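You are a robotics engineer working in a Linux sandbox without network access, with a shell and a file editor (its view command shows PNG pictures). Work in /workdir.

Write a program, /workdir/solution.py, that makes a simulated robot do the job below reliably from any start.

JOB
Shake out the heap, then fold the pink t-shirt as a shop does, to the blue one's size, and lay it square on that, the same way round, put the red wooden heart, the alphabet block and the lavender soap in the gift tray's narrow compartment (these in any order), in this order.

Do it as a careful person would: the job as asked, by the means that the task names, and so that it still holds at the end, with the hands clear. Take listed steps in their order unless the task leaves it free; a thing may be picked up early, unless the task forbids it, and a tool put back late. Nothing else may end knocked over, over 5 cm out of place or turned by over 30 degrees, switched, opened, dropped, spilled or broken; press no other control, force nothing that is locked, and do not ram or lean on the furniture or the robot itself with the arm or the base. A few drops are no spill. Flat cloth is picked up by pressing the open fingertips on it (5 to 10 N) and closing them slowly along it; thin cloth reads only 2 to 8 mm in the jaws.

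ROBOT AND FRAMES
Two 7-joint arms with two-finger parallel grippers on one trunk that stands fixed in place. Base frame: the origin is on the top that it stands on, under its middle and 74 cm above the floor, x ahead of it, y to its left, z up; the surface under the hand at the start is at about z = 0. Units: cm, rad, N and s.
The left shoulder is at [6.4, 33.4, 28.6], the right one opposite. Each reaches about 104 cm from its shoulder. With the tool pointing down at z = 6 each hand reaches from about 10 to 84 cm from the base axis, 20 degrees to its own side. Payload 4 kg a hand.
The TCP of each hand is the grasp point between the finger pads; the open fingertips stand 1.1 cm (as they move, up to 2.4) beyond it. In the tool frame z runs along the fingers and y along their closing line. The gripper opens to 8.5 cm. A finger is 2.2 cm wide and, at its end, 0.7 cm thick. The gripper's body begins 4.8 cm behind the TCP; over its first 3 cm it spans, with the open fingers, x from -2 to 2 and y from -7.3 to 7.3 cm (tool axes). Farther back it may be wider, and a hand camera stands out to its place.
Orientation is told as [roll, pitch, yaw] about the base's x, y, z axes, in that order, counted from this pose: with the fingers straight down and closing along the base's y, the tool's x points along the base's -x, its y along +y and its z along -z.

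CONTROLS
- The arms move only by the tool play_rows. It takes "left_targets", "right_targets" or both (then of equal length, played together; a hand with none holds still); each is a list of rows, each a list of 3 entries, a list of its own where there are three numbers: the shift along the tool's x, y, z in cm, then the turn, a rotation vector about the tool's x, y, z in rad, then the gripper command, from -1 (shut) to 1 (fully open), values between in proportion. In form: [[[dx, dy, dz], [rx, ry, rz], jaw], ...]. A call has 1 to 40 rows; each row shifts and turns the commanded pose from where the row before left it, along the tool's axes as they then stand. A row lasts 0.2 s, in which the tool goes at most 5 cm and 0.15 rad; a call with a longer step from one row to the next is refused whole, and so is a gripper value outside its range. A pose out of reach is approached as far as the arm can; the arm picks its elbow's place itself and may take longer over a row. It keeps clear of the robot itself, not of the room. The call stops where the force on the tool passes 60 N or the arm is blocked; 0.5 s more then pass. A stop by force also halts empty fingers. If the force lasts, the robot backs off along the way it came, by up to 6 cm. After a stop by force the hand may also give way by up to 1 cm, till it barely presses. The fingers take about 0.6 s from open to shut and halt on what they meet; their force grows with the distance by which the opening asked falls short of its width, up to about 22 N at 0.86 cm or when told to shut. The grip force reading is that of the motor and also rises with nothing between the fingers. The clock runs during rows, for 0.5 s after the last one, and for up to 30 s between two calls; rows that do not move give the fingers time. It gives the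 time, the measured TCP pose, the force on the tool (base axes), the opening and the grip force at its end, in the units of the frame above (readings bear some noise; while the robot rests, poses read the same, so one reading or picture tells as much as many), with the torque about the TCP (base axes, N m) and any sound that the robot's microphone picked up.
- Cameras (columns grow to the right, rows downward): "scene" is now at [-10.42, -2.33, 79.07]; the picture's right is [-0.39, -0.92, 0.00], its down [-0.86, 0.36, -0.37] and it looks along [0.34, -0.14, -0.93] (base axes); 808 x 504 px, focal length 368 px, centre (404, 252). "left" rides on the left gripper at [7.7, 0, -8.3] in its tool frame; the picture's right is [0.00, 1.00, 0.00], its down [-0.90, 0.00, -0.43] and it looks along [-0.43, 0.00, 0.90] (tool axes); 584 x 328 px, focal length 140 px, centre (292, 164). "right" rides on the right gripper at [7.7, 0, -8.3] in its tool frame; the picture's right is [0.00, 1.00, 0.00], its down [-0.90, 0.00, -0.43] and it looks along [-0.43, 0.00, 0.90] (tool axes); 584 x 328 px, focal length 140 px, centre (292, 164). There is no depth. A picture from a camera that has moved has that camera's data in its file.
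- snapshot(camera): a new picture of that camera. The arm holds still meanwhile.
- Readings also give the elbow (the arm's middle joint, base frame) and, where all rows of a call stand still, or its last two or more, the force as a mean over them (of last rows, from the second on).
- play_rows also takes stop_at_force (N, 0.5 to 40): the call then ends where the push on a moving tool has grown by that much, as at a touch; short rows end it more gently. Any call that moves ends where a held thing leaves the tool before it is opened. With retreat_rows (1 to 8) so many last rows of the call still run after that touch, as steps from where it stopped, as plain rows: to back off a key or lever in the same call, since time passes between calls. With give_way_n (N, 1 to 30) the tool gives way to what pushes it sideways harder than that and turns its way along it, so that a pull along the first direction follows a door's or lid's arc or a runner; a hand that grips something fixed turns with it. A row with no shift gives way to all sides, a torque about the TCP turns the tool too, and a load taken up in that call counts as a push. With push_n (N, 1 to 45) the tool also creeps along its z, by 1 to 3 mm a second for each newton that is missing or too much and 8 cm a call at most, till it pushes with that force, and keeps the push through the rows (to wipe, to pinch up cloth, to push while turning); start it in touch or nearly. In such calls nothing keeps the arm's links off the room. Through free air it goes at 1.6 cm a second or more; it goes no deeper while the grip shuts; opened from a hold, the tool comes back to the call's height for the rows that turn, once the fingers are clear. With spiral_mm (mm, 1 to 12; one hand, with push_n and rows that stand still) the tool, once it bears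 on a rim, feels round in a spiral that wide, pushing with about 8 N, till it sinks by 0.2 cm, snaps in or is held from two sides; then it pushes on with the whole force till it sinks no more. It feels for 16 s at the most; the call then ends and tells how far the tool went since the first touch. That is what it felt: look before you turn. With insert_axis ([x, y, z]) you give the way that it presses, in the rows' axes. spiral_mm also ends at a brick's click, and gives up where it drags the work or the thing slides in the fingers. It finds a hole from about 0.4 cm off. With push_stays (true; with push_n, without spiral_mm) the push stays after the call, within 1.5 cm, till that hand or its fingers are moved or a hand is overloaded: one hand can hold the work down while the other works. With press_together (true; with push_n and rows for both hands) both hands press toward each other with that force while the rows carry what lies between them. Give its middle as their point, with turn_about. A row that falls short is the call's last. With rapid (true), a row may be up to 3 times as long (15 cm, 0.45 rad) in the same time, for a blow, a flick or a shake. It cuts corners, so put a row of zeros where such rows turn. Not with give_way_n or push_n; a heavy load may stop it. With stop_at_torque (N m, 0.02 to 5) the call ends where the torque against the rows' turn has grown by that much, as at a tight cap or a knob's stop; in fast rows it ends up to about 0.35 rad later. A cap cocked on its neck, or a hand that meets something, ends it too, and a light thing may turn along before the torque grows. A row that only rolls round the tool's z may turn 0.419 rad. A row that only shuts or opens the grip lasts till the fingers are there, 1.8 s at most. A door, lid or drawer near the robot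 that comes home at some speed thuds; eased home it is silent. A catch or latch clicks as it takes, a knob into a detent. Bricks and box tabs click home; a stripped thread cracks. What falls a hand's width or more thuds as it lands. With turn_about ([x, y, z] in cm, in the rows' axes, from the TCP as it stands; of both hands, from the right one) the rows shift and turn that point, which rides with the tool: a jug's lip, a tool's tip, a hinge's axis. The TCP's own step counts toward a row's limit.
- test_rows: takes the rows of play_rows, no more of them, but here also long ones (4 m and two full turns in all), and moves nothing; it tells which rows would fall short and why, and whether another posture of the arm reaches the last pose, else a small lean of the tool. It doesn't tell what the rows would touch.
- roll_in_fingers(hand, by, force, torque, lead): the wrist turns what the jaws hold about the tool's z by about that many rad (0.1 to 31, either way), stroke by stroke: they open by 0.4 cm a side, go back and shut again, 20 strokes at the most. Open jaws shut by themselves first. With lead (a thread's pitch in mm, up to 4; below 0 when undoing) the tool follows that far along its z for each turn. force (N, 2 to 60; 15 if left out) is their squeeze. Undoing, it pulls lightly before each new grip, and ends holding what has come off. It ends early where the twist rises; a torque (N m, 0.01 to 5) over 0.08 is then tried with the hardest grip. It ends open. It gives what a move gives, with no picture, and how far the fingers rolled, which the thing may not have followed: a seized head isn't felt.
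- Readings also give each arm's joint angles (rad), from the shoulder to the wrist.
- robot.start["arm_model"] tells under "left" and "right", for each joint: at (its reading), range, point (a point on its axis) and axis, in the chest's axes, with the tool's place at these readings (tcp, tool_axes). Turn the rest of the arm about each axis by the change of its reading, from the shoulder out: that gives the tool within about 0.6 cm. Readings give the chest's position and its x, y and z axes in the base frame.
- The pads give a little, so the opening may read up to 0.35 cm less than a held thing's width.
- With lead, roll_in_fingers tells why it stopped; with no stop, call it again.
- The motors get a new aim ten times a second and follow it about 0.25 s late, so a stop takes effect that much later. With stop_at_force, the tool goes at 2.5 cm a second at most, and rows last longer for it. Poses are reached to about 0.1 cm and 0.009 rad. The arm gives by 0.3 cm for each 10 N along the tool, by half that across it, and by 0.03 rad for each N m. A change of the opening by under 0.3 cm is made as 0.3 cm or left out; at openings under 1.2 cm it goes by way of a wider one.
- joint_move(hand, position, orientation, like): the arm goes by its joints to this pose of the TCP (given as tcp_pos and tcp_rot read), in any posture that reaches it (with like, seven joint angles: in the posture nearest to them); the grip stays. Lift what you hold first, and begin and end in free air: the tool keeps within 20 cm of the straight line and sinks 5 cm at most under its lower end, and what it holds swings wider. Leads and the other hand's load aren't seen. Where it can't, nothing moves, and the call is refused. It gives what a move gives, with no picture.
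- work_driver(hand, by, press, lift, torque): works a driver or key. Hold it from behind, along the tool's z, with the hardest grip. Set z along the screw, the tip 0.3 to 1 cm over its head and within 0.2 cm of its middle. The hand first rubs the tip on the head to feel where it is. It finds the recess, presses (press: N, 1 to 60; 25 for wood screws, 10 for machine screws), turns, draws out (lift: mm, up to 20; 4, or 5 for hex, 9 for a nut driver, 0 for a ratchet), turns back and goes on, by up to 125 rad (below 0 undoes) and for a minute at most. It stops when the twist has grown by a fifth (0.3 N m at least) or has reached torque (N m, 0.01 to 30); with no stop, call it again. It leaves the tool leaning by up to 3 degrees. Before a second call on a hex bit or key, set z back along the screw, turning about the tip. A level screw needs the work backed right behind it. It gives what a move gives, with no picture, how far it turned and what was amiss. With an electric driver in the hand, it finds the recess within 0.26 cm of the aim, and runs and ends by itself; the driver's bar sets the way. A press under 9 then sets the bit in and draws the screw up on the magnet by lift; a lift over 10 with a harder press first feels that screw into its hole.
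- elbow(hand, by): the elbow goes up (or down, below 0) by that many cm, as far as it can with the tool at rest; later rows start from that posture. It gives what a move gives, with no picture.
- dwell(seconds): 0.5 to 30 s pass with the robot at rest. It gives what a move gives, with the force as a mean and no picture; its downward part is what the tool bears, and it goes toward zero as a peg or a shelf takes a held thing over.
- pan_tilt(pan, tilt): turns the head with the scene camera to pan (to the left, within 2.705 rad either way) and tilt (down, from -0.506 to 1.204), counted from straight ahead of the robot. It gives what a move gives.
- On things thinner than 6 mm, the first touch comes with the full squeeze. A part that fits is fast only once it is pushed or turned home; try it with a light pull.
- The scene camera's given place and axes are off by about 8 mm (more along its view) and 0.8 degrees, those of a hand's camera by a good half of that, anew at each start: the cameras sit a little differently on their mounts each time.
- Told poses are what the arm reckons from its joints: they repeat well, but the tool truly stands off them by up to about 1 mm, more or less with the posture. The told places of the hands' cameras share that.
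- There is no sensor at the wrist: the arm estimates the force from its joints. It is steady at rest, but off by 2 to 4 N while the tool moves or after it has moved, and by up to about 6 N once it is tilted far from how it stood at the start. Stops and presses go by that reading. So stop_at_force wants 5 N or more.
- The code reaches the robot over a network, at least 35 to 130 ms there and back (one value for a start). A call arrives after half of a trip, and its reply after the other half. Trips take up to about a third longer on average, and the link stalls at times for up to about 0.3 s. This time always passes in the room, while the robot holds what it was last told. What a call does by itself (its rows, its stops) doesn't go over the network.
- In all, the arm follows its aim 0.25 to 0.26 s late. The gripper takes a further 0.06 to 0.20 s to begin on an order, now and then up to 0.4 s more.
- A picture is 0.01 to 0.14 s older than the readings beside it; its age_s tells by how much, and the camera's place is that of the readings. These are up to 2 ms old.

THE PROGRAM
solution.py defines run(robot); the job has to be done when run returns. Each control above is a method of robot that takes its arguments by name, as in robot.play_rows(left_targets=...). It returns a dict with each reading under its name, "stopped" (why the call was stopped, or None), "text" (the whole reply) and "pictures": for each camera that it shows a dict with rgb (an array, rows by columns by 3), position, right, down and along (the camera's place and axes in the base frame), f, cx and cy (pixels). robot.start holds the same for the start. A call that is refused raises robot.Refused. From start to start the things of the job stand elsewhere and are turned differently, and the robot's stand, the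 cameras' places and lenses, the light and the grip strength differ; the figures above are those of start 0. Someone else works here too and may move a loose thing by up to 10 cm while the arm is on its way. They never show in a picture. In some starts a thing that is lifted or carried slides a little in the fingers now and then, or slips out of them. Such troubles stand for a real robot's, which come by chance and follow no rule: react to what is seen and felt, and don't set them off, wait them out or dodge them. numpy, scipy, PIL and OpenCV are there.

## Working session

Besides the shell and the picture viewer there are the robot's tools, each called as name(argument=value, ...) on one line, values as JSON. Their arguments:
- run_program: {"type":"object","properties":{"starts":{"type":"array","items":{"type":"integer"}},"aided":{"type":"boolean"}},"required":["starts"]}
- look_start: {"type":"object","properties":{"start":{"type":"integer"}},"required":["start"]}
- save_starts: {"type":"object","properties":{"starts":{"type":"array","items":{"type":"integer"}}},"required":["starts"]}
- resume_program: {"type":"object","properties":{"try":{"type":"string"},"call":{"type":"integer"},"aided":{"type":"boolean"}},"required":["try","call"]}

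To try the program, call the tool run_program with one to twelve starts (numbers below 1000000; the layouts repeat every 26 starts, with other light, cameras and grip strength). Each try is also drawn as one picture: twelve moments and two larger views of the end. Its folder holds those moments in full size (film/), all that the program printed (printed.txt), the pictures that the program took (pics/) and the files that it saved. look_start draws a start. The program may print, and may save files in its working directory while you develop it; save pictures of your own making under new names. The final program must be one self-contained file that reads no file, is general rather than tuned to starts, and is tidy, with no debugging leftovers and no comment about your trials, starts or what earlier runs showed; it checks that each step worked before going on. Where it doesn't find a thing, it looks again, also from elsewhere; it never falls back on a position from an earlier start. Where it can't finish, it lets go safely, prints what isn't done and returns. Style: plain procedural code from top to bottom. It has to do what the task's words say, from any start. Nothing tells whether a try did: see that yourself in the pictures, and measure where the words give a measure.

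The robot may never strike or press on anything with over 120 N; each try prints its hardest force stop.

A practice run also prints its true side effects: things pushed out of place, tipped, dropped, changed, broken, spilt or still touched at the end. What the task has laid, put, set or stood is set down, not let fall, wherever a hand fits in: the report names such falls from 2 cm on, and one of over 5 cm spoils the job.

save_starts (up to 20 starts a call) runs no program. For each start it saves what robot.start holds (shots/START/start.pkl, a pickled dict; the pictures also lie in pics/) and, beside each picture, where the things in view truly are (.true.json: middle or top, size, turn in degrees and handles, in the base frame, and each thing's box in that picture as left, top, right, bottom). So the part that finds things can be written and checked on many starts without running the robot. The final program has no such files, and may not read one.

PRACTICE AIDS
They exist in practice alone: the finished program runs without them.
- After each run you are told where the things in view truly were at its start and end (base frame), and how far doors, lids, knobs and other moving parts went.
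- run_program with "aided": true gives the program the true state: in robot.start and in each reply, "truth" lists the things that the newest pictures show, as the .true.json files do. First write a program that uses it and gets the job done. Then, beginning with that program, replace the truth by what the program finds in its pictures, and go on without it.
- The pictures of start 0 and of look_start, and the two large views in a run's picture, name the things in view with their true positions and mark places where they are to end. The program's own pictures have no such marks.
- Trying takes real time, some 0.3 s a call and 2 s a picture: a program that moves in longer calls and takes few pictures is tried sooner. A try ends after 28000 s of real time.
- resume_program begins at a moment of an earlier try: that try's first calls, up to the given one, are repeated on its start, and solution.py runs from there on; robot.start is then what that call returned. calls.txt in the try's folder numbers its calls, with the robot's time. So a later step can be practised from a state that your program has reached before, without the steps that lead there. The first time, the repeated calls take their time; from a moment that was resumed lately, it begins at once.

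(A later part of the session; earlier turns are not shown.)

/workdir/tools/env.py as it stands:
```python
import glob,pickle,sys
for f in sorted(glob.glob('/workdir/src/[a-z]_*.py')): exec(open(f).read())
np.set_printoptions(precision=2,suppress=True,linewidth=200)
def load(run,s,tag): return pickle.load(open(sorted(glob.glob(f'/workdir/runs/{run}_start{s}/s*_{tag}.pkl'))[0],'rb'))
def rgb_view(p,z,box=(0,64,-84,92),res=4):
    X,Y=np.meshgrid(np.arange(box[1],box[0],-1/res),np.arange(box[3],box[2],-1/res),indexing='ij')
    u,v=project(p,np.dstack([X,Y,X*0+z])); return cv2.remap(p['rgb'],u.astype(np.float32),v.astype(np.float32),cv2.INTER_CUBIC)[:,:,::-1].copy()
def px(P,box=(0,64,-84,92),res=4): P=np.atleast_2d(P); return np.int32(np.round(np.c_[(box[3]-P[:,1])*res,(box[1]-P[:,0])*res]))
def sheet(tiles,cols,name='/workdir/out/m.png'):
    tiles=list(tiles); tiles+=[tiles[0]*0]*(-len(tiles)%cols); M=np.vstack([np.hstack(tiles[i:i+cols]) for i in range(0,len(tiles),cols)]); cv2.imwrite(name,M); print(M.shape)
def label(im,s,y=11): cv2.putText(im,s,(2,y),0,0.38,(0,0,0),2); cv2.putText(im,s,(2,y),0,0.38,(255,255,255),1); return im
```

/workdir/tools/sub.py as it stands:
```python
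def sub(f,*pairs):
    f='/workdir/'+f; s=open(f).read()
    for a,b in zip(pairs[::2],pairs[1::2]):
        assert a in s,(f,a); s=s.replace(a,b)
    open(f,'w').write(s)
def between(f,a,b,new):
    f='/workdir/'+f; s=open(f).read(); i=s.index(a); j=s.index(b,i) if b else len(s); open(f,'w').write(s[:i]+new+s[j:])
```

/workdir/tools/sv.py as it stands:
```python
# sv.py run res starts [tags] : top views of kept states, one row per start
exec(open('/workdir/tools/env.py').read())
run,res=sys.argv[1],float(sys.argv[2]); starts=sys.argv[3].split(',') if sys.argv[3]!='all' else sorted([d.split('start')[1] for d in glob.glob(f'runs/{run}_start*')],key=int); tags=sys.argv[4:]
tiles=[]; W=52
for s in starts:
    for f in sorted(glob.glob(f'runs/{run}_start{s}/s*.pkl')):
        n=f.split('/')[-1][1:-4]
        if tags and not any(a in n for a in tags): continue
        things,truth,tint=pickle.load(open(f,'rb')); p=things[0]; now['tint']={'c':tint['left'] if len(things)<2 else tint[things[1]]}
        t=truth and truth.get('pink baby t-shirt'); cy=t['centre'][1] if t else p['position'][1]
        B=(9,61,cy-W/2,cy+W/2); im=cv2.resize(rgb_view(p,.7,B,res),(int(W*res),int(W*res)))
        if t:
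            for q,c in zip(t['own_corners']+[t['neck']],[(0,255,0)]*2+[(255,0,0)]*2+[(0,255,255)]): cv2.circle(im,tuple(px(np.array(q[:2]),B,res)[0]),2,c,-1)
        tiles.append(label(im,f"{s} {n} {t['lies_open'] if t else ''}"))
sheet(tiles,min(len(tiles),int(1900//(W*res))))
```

```bash
cd /workdir; for s in 17 4 5; do echo == $s; grep -v 'pinched\|grabbed\|lay_again\|DID' runs/017_start$s/log.txt | cut -c1-150 | head -50; done
```

```text
== 17
[6 17] map [39.4 37.5  0.3] [ 34.5 -15.8   0.5] [34.7  6.2]
[8 20] board [ 34.2 -15.8   0.5] [ 34.5 -27.8   0.5] {'name': 'small green board', 'centre': [34.2, -15.9, 0.4], 'size': [10.0, 26.0, 0.8], 'yaw': 120
[14 32] board [ 34.3 -27.3   0.5] [ 34.5 -27.8   0.5] {'name': 'small green board', 'centre': [34.4, -27.4, 0.4], 'size': [10.0, 26.0, 0.8], 'yaw': 11
[14 32] slid True
[14 32] place [47.7  1.9  0.3] 0.03
[16 34] STATE area 223 whole 8.22 hem 3.32 up False [20.1 14.3 -0.5] open 0.23 top 11.3
[16 34] rough 16.34
[22 47] TROUBLE no cloth hangs from the hand
[22 47] at l:[36.4 -2.  45. ] F[-0.2  0.2  0.8] o0.87 g27.2 r:[ 40.  -28.9  38. ] F[-0.6  2.5 -1.2] o3.96 g0.1
[35 68] STATE area 284 whole 7.13 hem 2.72 up True [ 26.8 -17.1   0.9] open 0.31 top 6.5
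[35 68] rough 17.49
[42 96] rope right [31.8  2.3 -0.8] hang 14.25
[56 127] rope left [ 27.2 -11.1   0.8] hang 28.0
[78 152] span 39.51 8.4
[83 163] CORNERS hem 1.07 open 0.67 top 2.6
[97 182] span 37.55 9.8
[102 194] STATE area 669 whole 2.73 hem 0.52 up False [52.   0.7  3. ] open 0.70 top 3.7
[102 194] rough 5.36
[115 212] span 25.36 9.7
[120 224] STATE area 824 whole 1.78 hem 0.57 up False [ 36.9 -18.9   1.7] open 0.87 top 2.9
[120 224] rough 3.77
[133 243] span 26.61 12.14
[138 255] STATE area 908 whole 0.66 hem 0.37 up False [22.6 -6.1  0.3] open 0.96 top 1.9
[138 255] rough 2.65
[138 255] pair 0.07 [ 49.7 -18.6   1.    3.4   0.    0.    0. ] [ 27.5 -18.7   1.    3.4   0.    0.    0. ]
[145 267] turned l:[42.9  4.2  1.4] F[-1.2 -1.1  0.9] o0.23 g9.7 r:[24.6 -8.5  1.2] F[-0.4  2.  -0.8] o0.28 g8.6
[148 272] SIDE [-21.   -1.4] [ 7.2 32.1] open 0.73 top 2.5
[148 272] pair 0.07 [38.7 20.7  1.   3.4  0.   0.   0. ] [19.8  5.5  1.   3.4  0.   0.   0. ]
[155 282] turned l:[45.9 -2.8  1.2] F[-0.4  1.3  1.8] o0.32 g15.7 r:[22.2 -1.7  1.2] F[-0.5  1.4 -1.1] o0.32 g15.3
[158 288] SIDE [-6.6 -2. ] [ 7.7 31.6] open 0.49 top 2.8
[158 288] STRIP [37.  -2.3  0.3] [14.2 33.7] 0.95
[158 288] pair 0.23 [19.7 -2.7  1.   1.9 -0.1  0.2  0. ] [ 22.4 -11.6   1.    1.9   0.1  -0.2   0. ]
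[165 299] turned l:[48.7  5.9  2.1] F[-0.4 -0.5  1.2] o0.32 g40.9 r:[51.  -2.8  2.4] F[-0.5  1.1 -1.1] o0.32 g11.1
[168 307] PACKET [45.2  0.3  0.3] [14.5 16.4] 0.94 open 0.25 top 3.6
[170 309] pair 0.18 [36.1  2.8  1.   5.  -0.1  0.2  0. ] [39.  -6.5  1.   1.9  0.1 -0.2  0. ]
[177 321] packet up l:[50.2  6.8 19.6] F[-1.3 -1.2 -0.2] o0.64 g19.3 r:[51.2 -2.9 19.6] F[-0.2  0.9 -1.9] o0.44 g41.3
[180 329] packet laid l:[42.  43.3  5.9] F[-4.   0.1  6.9] o0.6 g17.5 r:[44.7 34.3  5.8] F[-3.2  1.3  0.8] o0.44 g40.9
[183 337] STACKED [ 0.5 -1. ] -0.02 [15.  16.5] 0.9 {'name': 'pink baby t-shirt', 'centre': [39.1, 37.5, 6.1], 'corners': [[47.9, 33.8, 5.7], [44.0, 4
== 4
[6 18] map [43.1 37.  -0.2] [ 32.1 -25.8   1.3] [ 18.1 -46.6]
[6 18] place [48.3  1.   0.1] 0.03
[8 22] STATE area 242 whole 7.54 hem 2.85 up True [ 24.5 -33.7  -2.1] open 0.23 top 11.3
[8 22] rough 19.07
[15 44] rope right [30.2  6.  -0.8] hang 19.25
[29 71] rope left [23.9 -7.4  0.8] hang 34.5
[47 93] span 39.2 6.1
[52 105] CORNERS hem 0.79 open 0.52 top 8.7
[57 113] STATE area 516 whole 4.35 hem 1.04 up False [24.5  3.  -0.2] open 0.53 top 6.0
[57 113] rough 7.15
[68 135] rope left [23.6 -7.7  0.8] hang 35.5
[85 160] span 40.02 7.7
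[90 171] CORNERS hem 1.46 open 0.39 top 6.6
[104 189] span 27.2 8.0
[109 202] STATE area 708 whole 2.45 hem 0.87 up True [19.1  8.  -0.3] open 0.77 top 4.4
[109 202] rough 9.24
[123 221] span 27.12 6.7
[128 234] STATE area 772 whole 1.40 hem 0.73 up False [20.  -0.4  0.2] open 0.86 top 2.8
[128 234] rough 5.53
[141 250] span 26.46 11.92
[146 263] STATE area 853 whole 1.19 hem 0.37 up False [23.4 -5.1  0.2] open 0.87 top 2.6
[146 263] rough 3.2
[146 263] TROUBLE there is no room for a pinch
[146 263] at l:[40.  27.8 30.1] F[ 0.3 -0.5 -0.5] o3.84 g0.1 r:[31.3 -0.1 30. ] F[ 0.9  0.4 -1.6] o4.13 g0.1
[150 268] STATE area 851 whole 1.20 hem 0.35 up False [23.3 -4.5  0.2] open 0.87 top 2.6
[150 268] rough 3.08
[162 284] span 25.17 9.99
[167 296] STATE area 875 whole 1.04 hem 0.40 up False [22.7 -4.6  0.2] open 0.89 top 2.2
[167 296] rough 2.88
[167 296] pair 0.07 [ 26.4 -17.7   1.    3.3   0.    0.    0. ] [ 49.2 -20.3   1.    3.3   0.    0.    0. ]
[174 309] turned l:[24.6 -7.6  1.2] F[-0.4  0.3  0.5] o0.32 g9.7 r:[45.1  2.7  1.3] F[ 0.  -0.7  0.3] o0.4 g9.0
[177 316] SIDE [-20.2  -1.3] [ 7.1 32.2] open 0.67 top 3.8
[177 316] pair 0.07 [41.  19.2  1.   3.3  0.   0.   0. ] [22.   7.2  1.   3.3  0.   0.   0. ]
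[184 326] turned l:[45.  -3.7  1.2] F[-0.4 -1.5  0.6] o0.32 g12.1 r:[23.3 -0.1  1.1] F[ 0.9  0.9 -0.1] o0.24 g37.8
[187 332] SIDE [-8.  -1.3] [ 6.2 31.4] open 0.45 top 3.3
[187 332] STRIP [37.4 -1.5  0.1] [13.9 32.2] 0.9
[187 332] pair 0.31 [21.3  0.9  1.   1.7 -0.   0.2  0. ] [22.2 -7.9  1.   1.7  0.  -0.2  0. ]
[194 343] turned l:[47.4  4.4  2.1] F[0.4 0.1 1.4] o0.45 g12.0 r:[49.1 -4.2  2.2] F[ 0.7  2.4 -1.2] o0.19 g37.7
[197 350] PACKET [45.8 -1.1  0.2] [14.9 17.4] 0.89 open 0.24 top 5.1
[199 351] pair 0.1 [36.5  2.6  1.   4.9 -0.   0.2  0. ] [38.1 -7.5  1.   4.9  0.  -0.2  0. ]
[201 355] TROUBLE the cloth's edge is not where it was
[201 355] at l:[37.7  2.8  7.9] F[-0.2  0.3  0.3] o4.08 g0.0 r:[39.  -7.3  7.9] F[ 1.2  0.3 -0.6] o4.03 g0.1
== 5
[6 17] map [37.6 45.1  0.3] [ 36.2 -20.3   0.1] [36.3  6.8]
[6 17] place [47.3  9.  -0.1] 0.03
[8 21] STATE area 214 whole 8.63 hem 3.58 up False [52.6  3.1  2.9] open 0.22 top 9.7
[8 21] rough 11.83
[15 37] rope left [31.4  6.2  0.8] hang 12.75
[29 70] rope right [22.6 20.7 -0.8] hang 38.25
[45 91] span 43.08 3.4
[50 103] CORNERS hem 1.26 open 0.74 top 2.1
[64 123] span 42.88 10.5
[67 130] STOP stopped in row 2 (left hand): the force on the tool passed its limit at 60 N (the readings are from after the stop); the commanded pose 
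[67 130] TROUBLE stopped in row 2 (left hand): the force on the tool passed its limit at 60 N (the readings are from after the stop); the commanded po
[67 130] at l:[43.8 31.   0.8] F[0.5 2.3 0.7] o1.15 g0.0 r:[ 44.2 -11.3   0.8] F[ 1.8 -0.1 -1.1] o1.25 g0.0
[71 139] STATE area 644 whole 2.62 hem 0.61 up False [20.4  7.8 -0.1] open 0.67 top 3.5
[71 139] rough 7.64
[84 157] span 25.36 8.9
[89 171] STATE area 868 whole 1.55 hem 0.61 up True [34.5 27.9 -1.7] open 0.87 top 3.2
[89 171] rough 7.78
[102 191] span 26.53 9.67
[107 204] STATE area 896 whole 0.86 hem 0.55 up False [20.5 13.3 -0. ] open 0.91 top 2.0
[107 204] rough 3.49
[107 204] pair 0.07 [42.7 -7.2  1.   3.1  0.   0.   0. ] [20.2  1.   1.   3.1  0.   0.   0. ]
[114 217] turned l:[43.8 14.8  1.2] F[ 0.6 -1.1  1.7] o0.31 g28.3 r:[20.6  9.7  1.3] F[ 2.7  1.1 -0.1] o0.36 g7.3
[117 228] SIDE [-19.5  -2.1] [ 6.6 32.2] open 0.67 top 2.8
[117 228] pair 0.14 [44.5 31.8  1.   3.1  0.   0.   0. ] [21.9 25.5  1.   3.1  0.   0.   0. ]
[122 235] STOP stopped in row 7 (right hand): the force on the tool passed its limit at 60 N (the readings are from after the stop); the commanded pos
[129 245] turned l:[43.5  9.3  1.1] F[0.4 0.2 1.3] o0.31 g4.1 r:[21.6 18.3  0.8] F[3.2 2.  0.1] o0.0 g23.3
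[132 250] SIDE [-10.9  -2.1] [ 6.6 32.2] open 0.51 top 3.5
[132 250] STRIP [35.9 14.1 -0.1] [17.5 34.2] 0.82
[132 250] pair 0.26 [20.3 22.   1.   4.6  0.   0.2  0. ] [18.3  9.5  1.   4.6 -0.  -0.2  0. ]
[134 254] TROUBLE the cloth's edge is not where it was
[134 254] at l:[20.9 22.   8. ] F[-0.5 -1.   0. ] o4.03 g0.1 r:[18.7  9.4  8.1] F[ 1.8  0.3 -0.8] o4.01 g0.0
```

```bash
cd /workdir; python3 tools/sv.py 017 3.6 17,4,5
```

```text
(748, 1870, 3)
```

View /workdir/out/m.png

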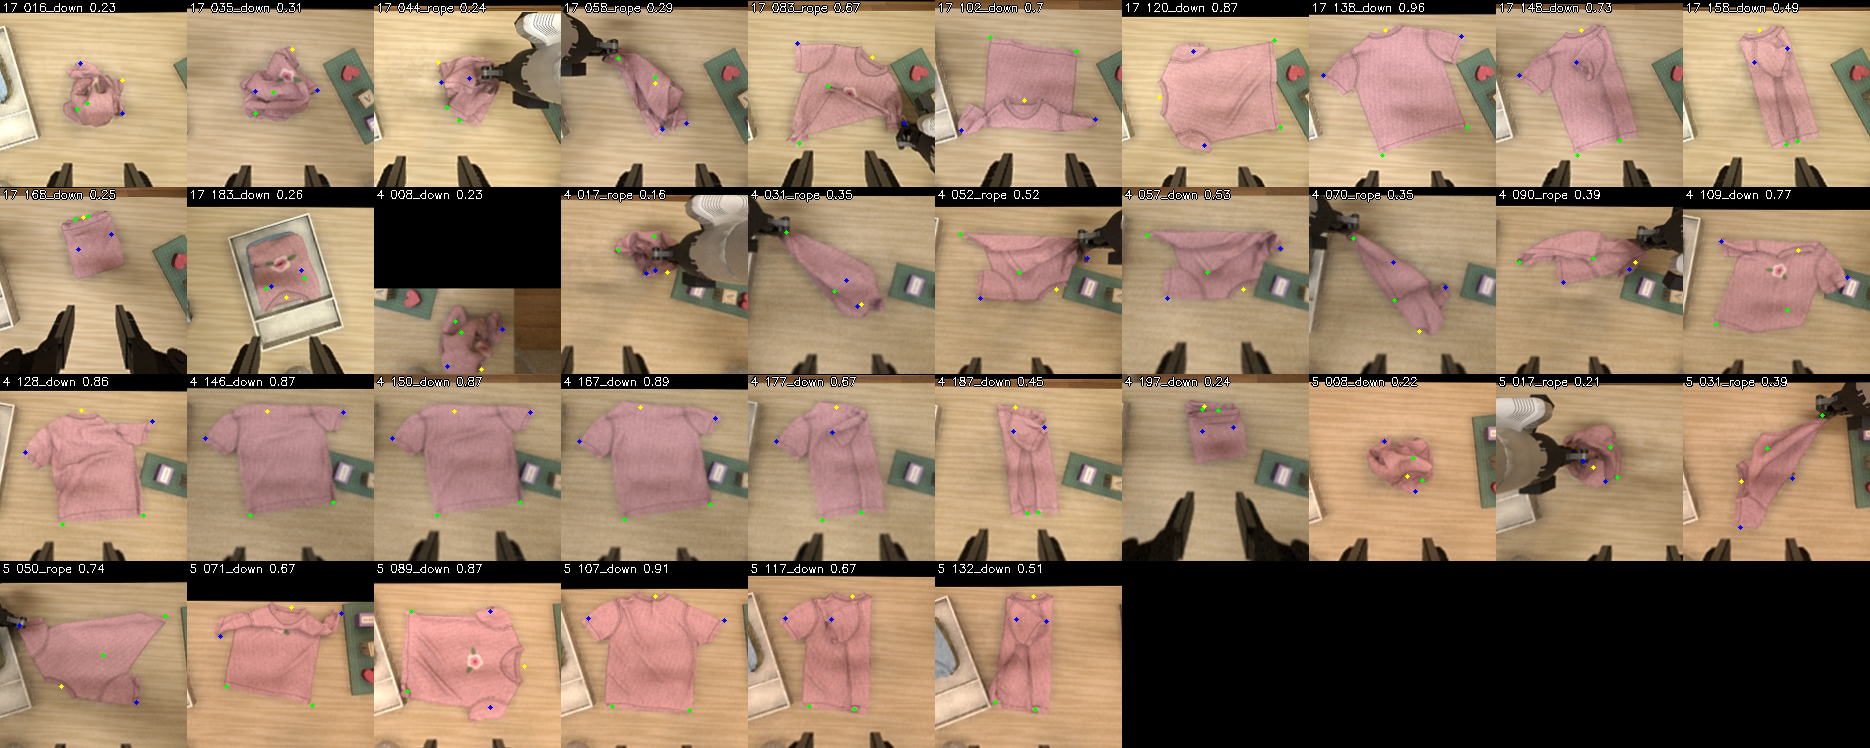

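```bash
cd /workdir; ls; ls src tools runs | head -100; wc -l src/*; cat src/a_head.py src/b_move.py
```

```text
out
pics
runs
shots
solution.py
src
start0
tools
runs:
002_start1
004_start1
005_start1
005_start12
005_start18
005_start19
005_start3
005_start5
006_start1
006_start12
006_start18
006_start19
006_start20
006_start25
006_start3
006_start5
007_start1
007_start12
007_start18
007_start19
007_start20
007_start23
007_start25
007_start5
008_start20
009_start20
010_start20
011_start20
012_start20
013_start20
014_start20
015_start0
015_start10
015_start13
015_start14
015_start15
015_start16
015_start17
015_start2
015_start21
015_start4
015_start6
015_start8
016_start0
016_start1
016_start10
016_start13
016_start15
016_start16
016_start17
016_start2
016_start20
016_start4
016_start5
016_start8
017_start0
017_start1
017_start10
017_start13
017_start15
017_start16
017_start17
017_start4
017_start5
017_start8

src:
a_head.py
b_move.py
c_see.py
d_table.py
dbg.py
e_grip.py
f_shape.py
g_spread.py
h_fold.py
i_board.py

tools:
base.py
build.sh
e1.py
e10.py
e11.py
e2.py
e3.py
e4.py
e5.py
e6.py
e7.py
e8.py
e9.py
env.py
fake.py
fold.py
kin.py
lay_sheet.py
layouts.py
mont.py
   61 src/a_head.py
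  197 src/b_move.py
   74 src/c_see.py
  103 src/d_table.py
   23 src/dbg.py
  122 src/e_grip.py
   95 src/f_shape.py
  233 src/g_spread.py
  100 src/h_fold.py
   49 src/i_board.py
 1057 total
"""Shake out the pink t-shirt, fold it, lay it on the blue one and fill the tray's narrow compartment.

Lengths are in cm and angles in rad, in the base frame. A frame on the table is (x, y, heading);
within it a point is (to the right, ahead). A shirt's frame has its origin in the middle of the
hem and heads toward the collar.
"""
import itertools

import cv2
import numpy as np
from scipy import ndimage
from scipy.spatial.distance import cdist
from scipy.spatial.transform import Rotation

SIDE = {"left": 1, "right": -1}
OTHER = {"left": "right", "right": "left"}
SHOULDER = {side: np.array([6.0, 33.0 * sign, 28.6]) for side, sign in SIDE.items()}
UPPER_ARM, FOREARM, HAND = 42.1, 31.4, 33.35  # the hand counts from the wrist to the shut fingertips
TIP = 2.4                                     # shut fingertips beyond the TCP
OPEN = 8.5
UP = np.array([0.0, 0.0, 1.0])
FINGERS_DOWN = np.diag([-1.0, 1.0, -1.0])

now = {}  # the robot, its last readings, the hands' aims and what is known of the table


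class Trouble(Exception):
    """A step did not go as it should."""


# ---------------------------------------------------------------- geometry

def unit(v):
    v = np.asarray(v, float)
    return v / max(np.linalg.norm(v), 1e-9)


def wrap(angle, period=2 * np.pi):
    return (angle + period / 2) % period - period / 2


def bearing(v):
    return np.arctan2(v[1], v[0])


def ahead(heading):
    return np.array([np.cos(heading), np.sin(heading)])


def across(heading):
    return np.array([np.sin(heading), -np.cos(heading)])


def from_frame(points, frame):
    return frame[:2] + np.asarray(points, float) @ [across(frame[2]), ahead(frame[2])]


def to_frame(points, frame):
    return (np.asarray(points, float) - frame[:2]) @ np.c_[across(frame[2]), ahead(frame[2])]


# ---------------------------------------------------------------- moving the hands
# A hand's aim is [x, y, z of the fingertips, yaw, lean x, lean y, opening]. At yaw pi the jaws close
# along y and the camera is on the far side; the lean is the way, and the angle, that the wrist tilts.

def call(name, **arguments):
    reply = getattr(now["robot"], name)(**arguments)
    if "left_tcp_pos" in reply:
        now["reading"] = reply
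    return reply


def reading(side, name):
    return np.array(now["reading"][side + "_" + name])


def measured_pose(side):
    turn = Rotation.from_euler("xyz", reading(side, "tcp_rot")).as_matrix()
    return reading(side, "tcp_pos"), turn @ FINGERS_DOWN


def fingertips(side):
    position, axes = measured_pose(side)
    return position + TIP * axes[:, 2]


def jaw(opening):
    return float(np.clip(2 * opening / OPEN - 1, -1, 1))


def wrist_way(lean):
    angle = np.linalg.norm(lean)
    return np.r_[unit(lean) * np.sin(angle), np.cos(angle)]


def natural_yaw(side, wrist):
    return np.pi + bearing(wrist - SHOULDER[side])


def kept_in_reach(side, aim):
    """An aim moved forward as far as needed: high up, the wrist cannot come near the shoulder."""
    nearest, sideways = np.interp(aim[2], [32, 44], [0, 32]), aim[1] - SHOULDER[side][1]
    return np.r_[max(aim[0], SHOULDER[side][0] + np.sqrt(max(nearest ** 2 - sideways ** 2, 0))), aim[1:]]


def tool_axes(way, yaw):
    tilt = unit(np.cross(UP, way)) * np.arccos(np.clip(way[2], -1, 1))
    return (Rotation.from_rotvec(tilt) * Rotation.from_rotvec(UP * yaw)).as_matrix() @ FINGERS_DOWN


def reachable_axes(side, aim, outward=0.0):
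    """Tool axes for an aim, leaned and turned back as far as the arm's joints need it."""
    tip, lean = aim[:3], aim[4:6] + [0, SIDE[side] * outward]
    for _ in range(3):
        arm = tip + HAND * wrist_way(lean) - SHOULDER[side]
        nearest = np.interp(arm[2], [8, 25], [26.5, 35])
        missing = np.sqrt(max(nearest ** 2 - arm[1] ** 2, 0)) - arm[0]
        lean = lean + [max(missing, 0) / HAND, 0]
    way, back = wrist_way(lean), SHOULDER[side] - tip
    length, back = np.linalg.norm(back), unit(back)
    least = min((length ** 2 + HAND ** 2 - 70.0 ** 2) / (2 * length * HAND), 1.0)
    if way @ back < least:
        way = back * least + unit(way - back * (way @ back)) * np.sqrt(1 - least ** 2)
    natural = natural_yaw(side, tip + HAND * way)
    return tool_axes(way, np.clip(aim[3], natural - 2.8, natural + 2.8))


def arm_spheres(side, aim, axes):
    """Middles and radii of spheres that cover an arm, with some room to spare."""
    tip, (x, y, z) = aim[:3], axes.T
    shoulder, wrist = SHOULDER[side], tip - HAND * z
    span, line = np.linalg.norm(wrist - shoulder), unit(wrist - shoulder)
    along = min((UPPER_ARM ** 2 - FOREARM ** 2 + span ** 2) / (2 * span), UPPER_ARM)
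    elbow = shoulder + line * along + unit(UP - line * line[2]) * np.sqrt(UPPER_ARM ** 2 - along ** 2)
    knuckle = y * (aim[6] / 3 + 3)
    links = [(shoulder - 25 * UP, shoulder, 7.0), (shoulder, elbow, 7.0), (elbow, wrist, 6.3),
             (wrist, tip - 17 * z, 5.6), (tip - 17 * z, tip - 9 * z, 4.6),
             (tip - 7 * z - knuckle, tip - 7 * z + knuckle, 2.0), (tip - 11 * z, tip - 11 * z + 7.7 * x, 2.6)]
    return np.vstack([np.linspace(a, b, 9) for a, b, _ in links]), np.repeat([r for _, _, r in links], 9)


def clear_axes(aims, moving):
    """Tool axes for both hands, the moving ones leaned apart till the arms clear each other.

    Also gives the lean that this took and the overlap that is left."""
    best = None
    for outward in np.arange(0, 0.61, 0.04):
        axes = {side: reachable_axes(side, aims[side], outward * (side in moving)) for side in SIDE}
        (a, a_radii), (b, b_radii) = (arm_spheres(side, aims[side], axes[side]) for side in SIDE)
        overlap = max(0.0, -(cdist(a, b) - a_radii[:, None] - b_radii).min())
        if best is None or overlap < best[2] - 0.02:
            best = axes, outward, overlap
        if overlap == 0:
            break
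    return best


def strain(aims):
    """How badly a pair of aims suits the arms."""
    axes, _, total = clear_axes(aims, SIDE)
    for side, aim in aims.items():
        total += Rotation.from_matrix(tool_axes(wrist_way(aim[4:6]), aim[3]).T @ axes[side]).magnitude()
        total += 0.04 * abs(aim[3] - natural_yaw(side, aim[:3]))
    return total


def aim_at(xy, z, closing, lean=(0, 0)):
    """The aim of a shut hand whose jaws close along a heading."""
    return np.r_[xy, z, closing + np.pi / 2, lean, 0]


def easiest(plans):
    """Of plans that each list aims for one hand or both, the easiest for the arms.

    A hand may be turned half round throughout. Gives the plan's number, its aims and their strain."""
    best = None
    for number, plan in enumerate(plans):
        turns = [[turn for turn in np.pi * np.arange(-3, 4)
                  if abs(aims[0][3] + turn - natural_yaw(side, aims[0][:3])) < 2.7] for side, aims in plan.items()]
        for choice in itertools.product(*turns):
            turned = {side: np.array(plan[side]) + np.eye(7)[3] * turn for side, turn in zip(plan, choice)}
            total = np.mean([strain({**now["aim"], **dict(zip(turned, aims))}) for aims in zip(*turned.values())])
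            if best is None or total < best[2]:
                best = number, turned, total
    return best


def to(xy=None, z=None, yaw=None, lean=None, opening=None, rows=1):
    """A waypoint; what is left out stays as it is."""
    x, y = (None, None) if xy is None else xy
    lean_x, lean_y = (None, None) if lean is None else lean
    return np.array([x, y, z, yaw, lean_x, lean_y, opening], float), rows


def rows_between(start, end, opening, count):
    turn = Rotation.from_matrix(start[1].T @ end[1]).as_rotvec() / count
    rows = []
    for k in range(count):
        axes = start[1] @ Rotation.from_rotvec(turn * k).as_matrix()
        rows.append([(axes.T @ (end[0] - start[0]) / count).tolist(), turn.tolist(), jaw(opening)])
    return rows


def move(paths, step=4.5, **options):
    """Play waypoints for one hand or for both together; raises Trouble unless they arrive."""
    aims = now["aim"]
    poses = {side: measured_pose(side) for side in paths}
    rows = {side: [] for side in paths}
    for waypoints in zip(*paths.values()):
        starts = {side: aims[side] for side in paths}
        ends = {side: np.where(np.isnan(w), aims[side], w) for side, (w, _) in zip(paths, waypoints)}
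        count = max([least for _, least in waypoints]
                    + [np.linalg.norm((ends[s] - starts[s])[:3]) / step * 1.04 for s in paths]
                    + [np.linalg.norm((ends[s] - starts[s])[3:6]) / 0.135 for s in paths])
        for share in np.linspace(0, 1, int(np.ceil(count)) + 1)[1:]:
            aims.update({s: kept_in_reach(s, starts[s] + share * (ends[s] - starts[s])) for s in paths})
            axes = clear_axes(aims, paths)[0]
            nexts = {side: (aims[side][:3] - TIP * axes[side][:, 2], axes[side]) for side in paths}
            parts = max(max(np.linalg.norm(nexts[s][0] - poses[s][0]) / (step * 1.05), 0.5,
                            Rotation.from_matrix(poses[s][1].T @ axes[s]).magnitude() / 0.148) for s in paths)
            for side in paths:
                rows[side] += rows_between(poses[side], nexts[side], aims[side][6], int(np.ceil(parts)))
            poses = nexts
    stopped = None
    for first in range(0, len(rows[side]), 40):
        stopped = call("play_rows", **{s + "_targets": rows[s][first:first + 40] for s in paths}, **options)["stopped"]
        if stopped:
            break
    short = max(np.linalg.norm(fingertips(side) - aims[side][:3]) for side in paths)
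    if stopped or short > 2.0:
        for side in paths:
            aims[side][:3] = fingertips(side)
        if "stop_at_force" not in options:
            raise Trouble(stopped or "a hand fell short by %.0f cm" % short)
    return stopped


def move_both(waypoints, **options):
    return move({side: waypoints for side in SIDE}, **options)


def take_posture():
    """Bring both arms into their working posture, high over the table with the elbows up."""
    waiting = ["right", "left", "right"]
    for side in waiting:
        aim = np.array([44.0, 30.0 * SIDE[side], 38.0, np.pi, 0, 0, OPEN])
        if np.linalg.norm(fingertips(side) - aim[:3]) > 0.5 or side not in now["aim"]:
            try:
                call("joint_move", hand=side, position=(aim[:3] + TIP * UP).tolist(), orientation=[0, 0, np.pi],
                     like=[0.08, 0.2, 0, 1.3, 0, 1.6, -0.08])
            except now["robot"].Refused:
                continue
        now["aim"][side] = aim
    if len(now["aim"]) < 2:
        raise Trouble("an arm does not reach its working posture")
    move_both([to(opening=OPEN)])
```

```bash
cd /workdir; cat src/c_see.py src/d_table.py
```

```text
# ---------------------------------------------------------------- seeing
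# Colours are told as three tones, counted from the table's: rosy (red and blue against green),
# warm (red against blue) and light. A top view holds them for each cell of a level plane.

CELL = 0.25
GRID = np.dstack(np.meshgrid(np.arange(0, 64, CELL), np.arange(-84, 92, CELL), indexing="ij"))


def project(picture, points):
    rays = points - picture["position"]
    depth = np.maximum(rays @ picture["along"], 1e-3)
    return (picture["cx"] - 0.5 + picture["f"] * (rays @ picture["right"]) / depth,
            picture["cy"] - 0.5 + picture["f"] * (rays @ picture["down"]) / depth)


def tones_at(picture, places, z):
    """The tones that a picture shows at an array of places at height z; NaN where it shows none."""
    u, v = project(picture, np.dstack([places, np.broadcast_to(z, places.shape[:2])]))
    return cv2.remap(picture["tones"], u.astype(np.float32), v.astype(np.float32), cv2.INTER_LINEAR,
                     borderValue=(np.nan,) * 3)


def at_places(view, places):
    cells = np.clip(np.rint((places - GRID[0, 0]) / CELL).astype(int), 0, np.array(view.shape) - 1)
    return view[cells[..., 0], cells[..., 1]]


def add_tones(picture, camera):
    rgb = cv2.GaussianBlur(picture["rgb"].astype(np.float32), (0, 0), 0.8) + 4
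    red, green, blue = np.log(rgb).transpose(2, 0, 1)
    picture["tones"] = np.dstack([red + blue - 2 * green, red - blue, np.log(rgb.mean(2))])
    if camera not in now["tint"]:
        middle = (abs(GRID[..., 0] - 30) < 20) & (abs(GRID[..., 1]) < 35)
        now["tint"][camera] = np.nanmedian(tones_at(picture, GRID, 0)[middle], axis=0)
    picture["tones"] -= now["tint"][camera]
    return picture


def look(camera):
    return add_tones(call("snapshot", camera=camera)["pictures"][camera], camera)


def is_pink(tones):
    rosy, warm, light = np.moveaxis(tones, -1, 0)
    return (rosy > 0.16) & (rosy < 0.65) & (warm < 0.7 * rosy - 0.02) & (warm > -0.3) & (light > -1.5)


def is_blue(tones):
    rosy, warm, light = np.moveaxis(tones, -1, 0)
    return (warm < -0.34) & (rosy > -0.07) & (rosy < 0.25) & (light > -0.7)


def is_green(tones):
    rosy, warm, light = np.moveaxis(tones, -1, 0)
    return (rosy < -0.11) & (warm < -0.12) & (light < -0.1) & (light > -1.2)


def patches(mask, least):
    """The patches of a top view's mask of at least that area, with their holes filled, largest first."""
    labels, count = ndimage.label(ndimage.binary_opening(mask, np.ones((3, 3))))
    areas = np.bincount(labels.ravel(), minlength=count + 1)[1:] * CELL ** 2
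    return [ndimage.binary_fill_holes(labels == k + 1) for k in np.argsort(-areas) if areas[k] >= least]


def distance_from(mask):
    """For each cell its distance from a mask, below zero inside it."""
    return (ndimage.distance_transform_edt(~mask) - ndimage.distance_transform_edt(mask)) * CELL


def box_around(points, heading):
    """The frame nearest to a heading, and the size, of the smallest rectangle around points."""
    middle, _, degrees = cv2.minAreaRect(points.astype(np.float32))
    frame = np.r_[middle, heading + wrap(np.radians(degrees) - heading, np.pi / 2)]
    return frame, np.ptp(to_frame(points, frame), axis=0)
# ---------------------------------------------------------------- the table

TRAY, BOARD = np.array([23.0, 32.0]), np.array([10.0, 26.0])
TRAY_FROM_PILE, COMPARTMENT_FROM_TRAY = 4.3, 11.8  # both toward the collar
NEAR_LIMIT, FAR_LIMIT = 15.0, 55.0                # of where both hands can work on cloth
PILE_TOP, RIM_TOP, BOARD_TOP = 4.5, 2.6, 0.8


def within(frame, size):
    return (abs(to_frame(GRID, frame)) < np.asarray(size) / 2).all(axis=-1)


def tray_of(pile):
    return np.r_[from_frame([0, -TRAY_FROM_PILE], pile), pile[2]]


def find_pile(picture):
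    """Frame of the blue shirt's middle, heading away from its collar."""
    for patch in patches(is_blue(tones_at(picture, GRID, PILE_TOP - 0.5)), 180):
        frame, size = box_around(GRID[patch], 0.0)
        if patch.sum() * CELL ** 2 > 0.82 * size.prod() and abs(size - 17).max() < 3:
            return frame
    return None


def find_board(picture):
    """Frame of the board's middle, heading along it."""
    green = ndimage.binary_closing(is_green(tones_at(picture, GRID, BOARD_TOP)), np.ones((5, 5)))
    for patch in patches(green, 120):
        frame, size = box_around(GRID[patch], 0.0)
        if abs(np.sort(size) - BOARD).max() < 3.5:
            return frame + [0, 0, np.pi / 2 * (size[0] > size[1])]
    return None


def first_found(find, pictures):
    return next((found for found in map(find, pictures) if found is not None), None)


def survey():
    """Find the pile, the board, the heap and the table's edges, from high up and then from elsewhere."""
    pictures = []
    for x, y in ((44, 30), (36, 16), (40, 46)):
        move({side: [to([x, y * sign], 38)] for side, sign in SIDE.items()})
        pictures += [look(side) for side in SIDE]
        pile = first_found(find_pile, pictures[::2] + pictures[1::2])
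        board = first_found(find_board, pictures[1::2] + pictures[::2])
        heaps = [patch for patch in (pink_patch(picture, 3.0) for picture in pictures) if patch is not None]
        if pile is not None and board is not None and heaps:
            break
    else:
        raise Trouble("the blue shirt, the board or the pink shirt is not in sight")
    bare = np.zeros(GRID.shape[:2], bool)
    for picture in pictures:
        tones = tones_at(picture, GRID, 0)
        rosy, warm, light = np.moveaxis(tones, -1, 0)
        bare |= (abs(rosy) < 0.12) & (warm > -0.33) & (warm < 0.2) & (light > -0.6) | is_pink(tones)
    bare |= within(board, BOARD + 5) | within(tray_of(pile), TRAY + 6)
    off_table = ndimage.binary_opening(~bare, np.ones((9, 9)), border_value=1) | (GRID[..., 0] > FAR_LIMIT)
    heap = np.sum(heaps, axis=0) >= min(len(heaps), 2)
    heap = heap if heap.any() else heaps[0]
    now.update(pile=pile, board=board, board_home=board, off_table=off_table, heap=heap, shirt=GRID[heap].mean(0))


def map_table(board):
    """Note for each cell the room to the nearest thing, and how bad it is to lay cloth there."""
    on_board, on_tray = within(board, BOARD), within(tray_of(now["pile"]), TRAY)
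    cost = 10.0 * now["off_table"]
    cost[on_board], cost[on_tray], cost[within(board, BOARD - 4)] = 1.0, 2.5, 5.0
    cost[GRID[..., 0] < NEAR_LIMIT] = 3.0
    now.update(room=distance_from(on_board | on_tray), cost=ndimage.gaussian_filter(cost, 1.5 / CELL, mode="nearest"))


def filled(outline, spacing=2.0):
    """Evenly spaced points inside an outline."""
    low, high = outline.min(0), outline.max(0)
    points = np.dstack(np.meshgrid(*[np.linspace(a + 0.3, b - 0.3, int((b - a) / spacing) + 1)
                                     for a, b in zip(low, high)])).reshape(-1, 2)
    return points[[cv2.pointPolygonTest(outline.astype(np.float32), tuple(p), False) >= 0 for p in points]]


def free_place(outline, headings, to_pinch=()):
    """The frame in which an outline lies freest, with room for a finger at the places to be pinched.

    Among equals it is near the middle of the work and near the first heading. Also gives its cost."""
    points = filled(outline)
    centre = points.mean(0)
    middles = np.dstack(np.meshgrid(np.arange(24, 46.0), np.arange(-26, 32.0))).reshape(-1, 2)
    best = None
    for heading in headings:
        cloth, fingers = (middles[:, None] + from_frame(np.reshape(part, (-1, 2)) - centre, np.array([0, 0, heading]))
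                          for part in (points, to_pinch))
        cramp = np.maximum(4 - at_places(now["room"], fingers), 0)
        costs = (at_places(now["cost"], cloth).mean(1) + 0.008 * (cramp ** 2).sum(1)
                 + 0.06 * abs(wrap(heading - headings[0])) + 2e-4 * ((middles - now["middle"]) ** 2).sum(1))
        if best is None or costs.min() < best[1]:
            best = np.r_[from_frame(-centre, np.r_[middles[costs.argmin()], heading]), heading], costs.min()
    return best


def around(heading, spread):
    """Headings within a spread of one, that one first."""
    return heading + np.r_[0, np.linspace(-spread, spread, 2 * int(spread / 0.08) + 1)]
```

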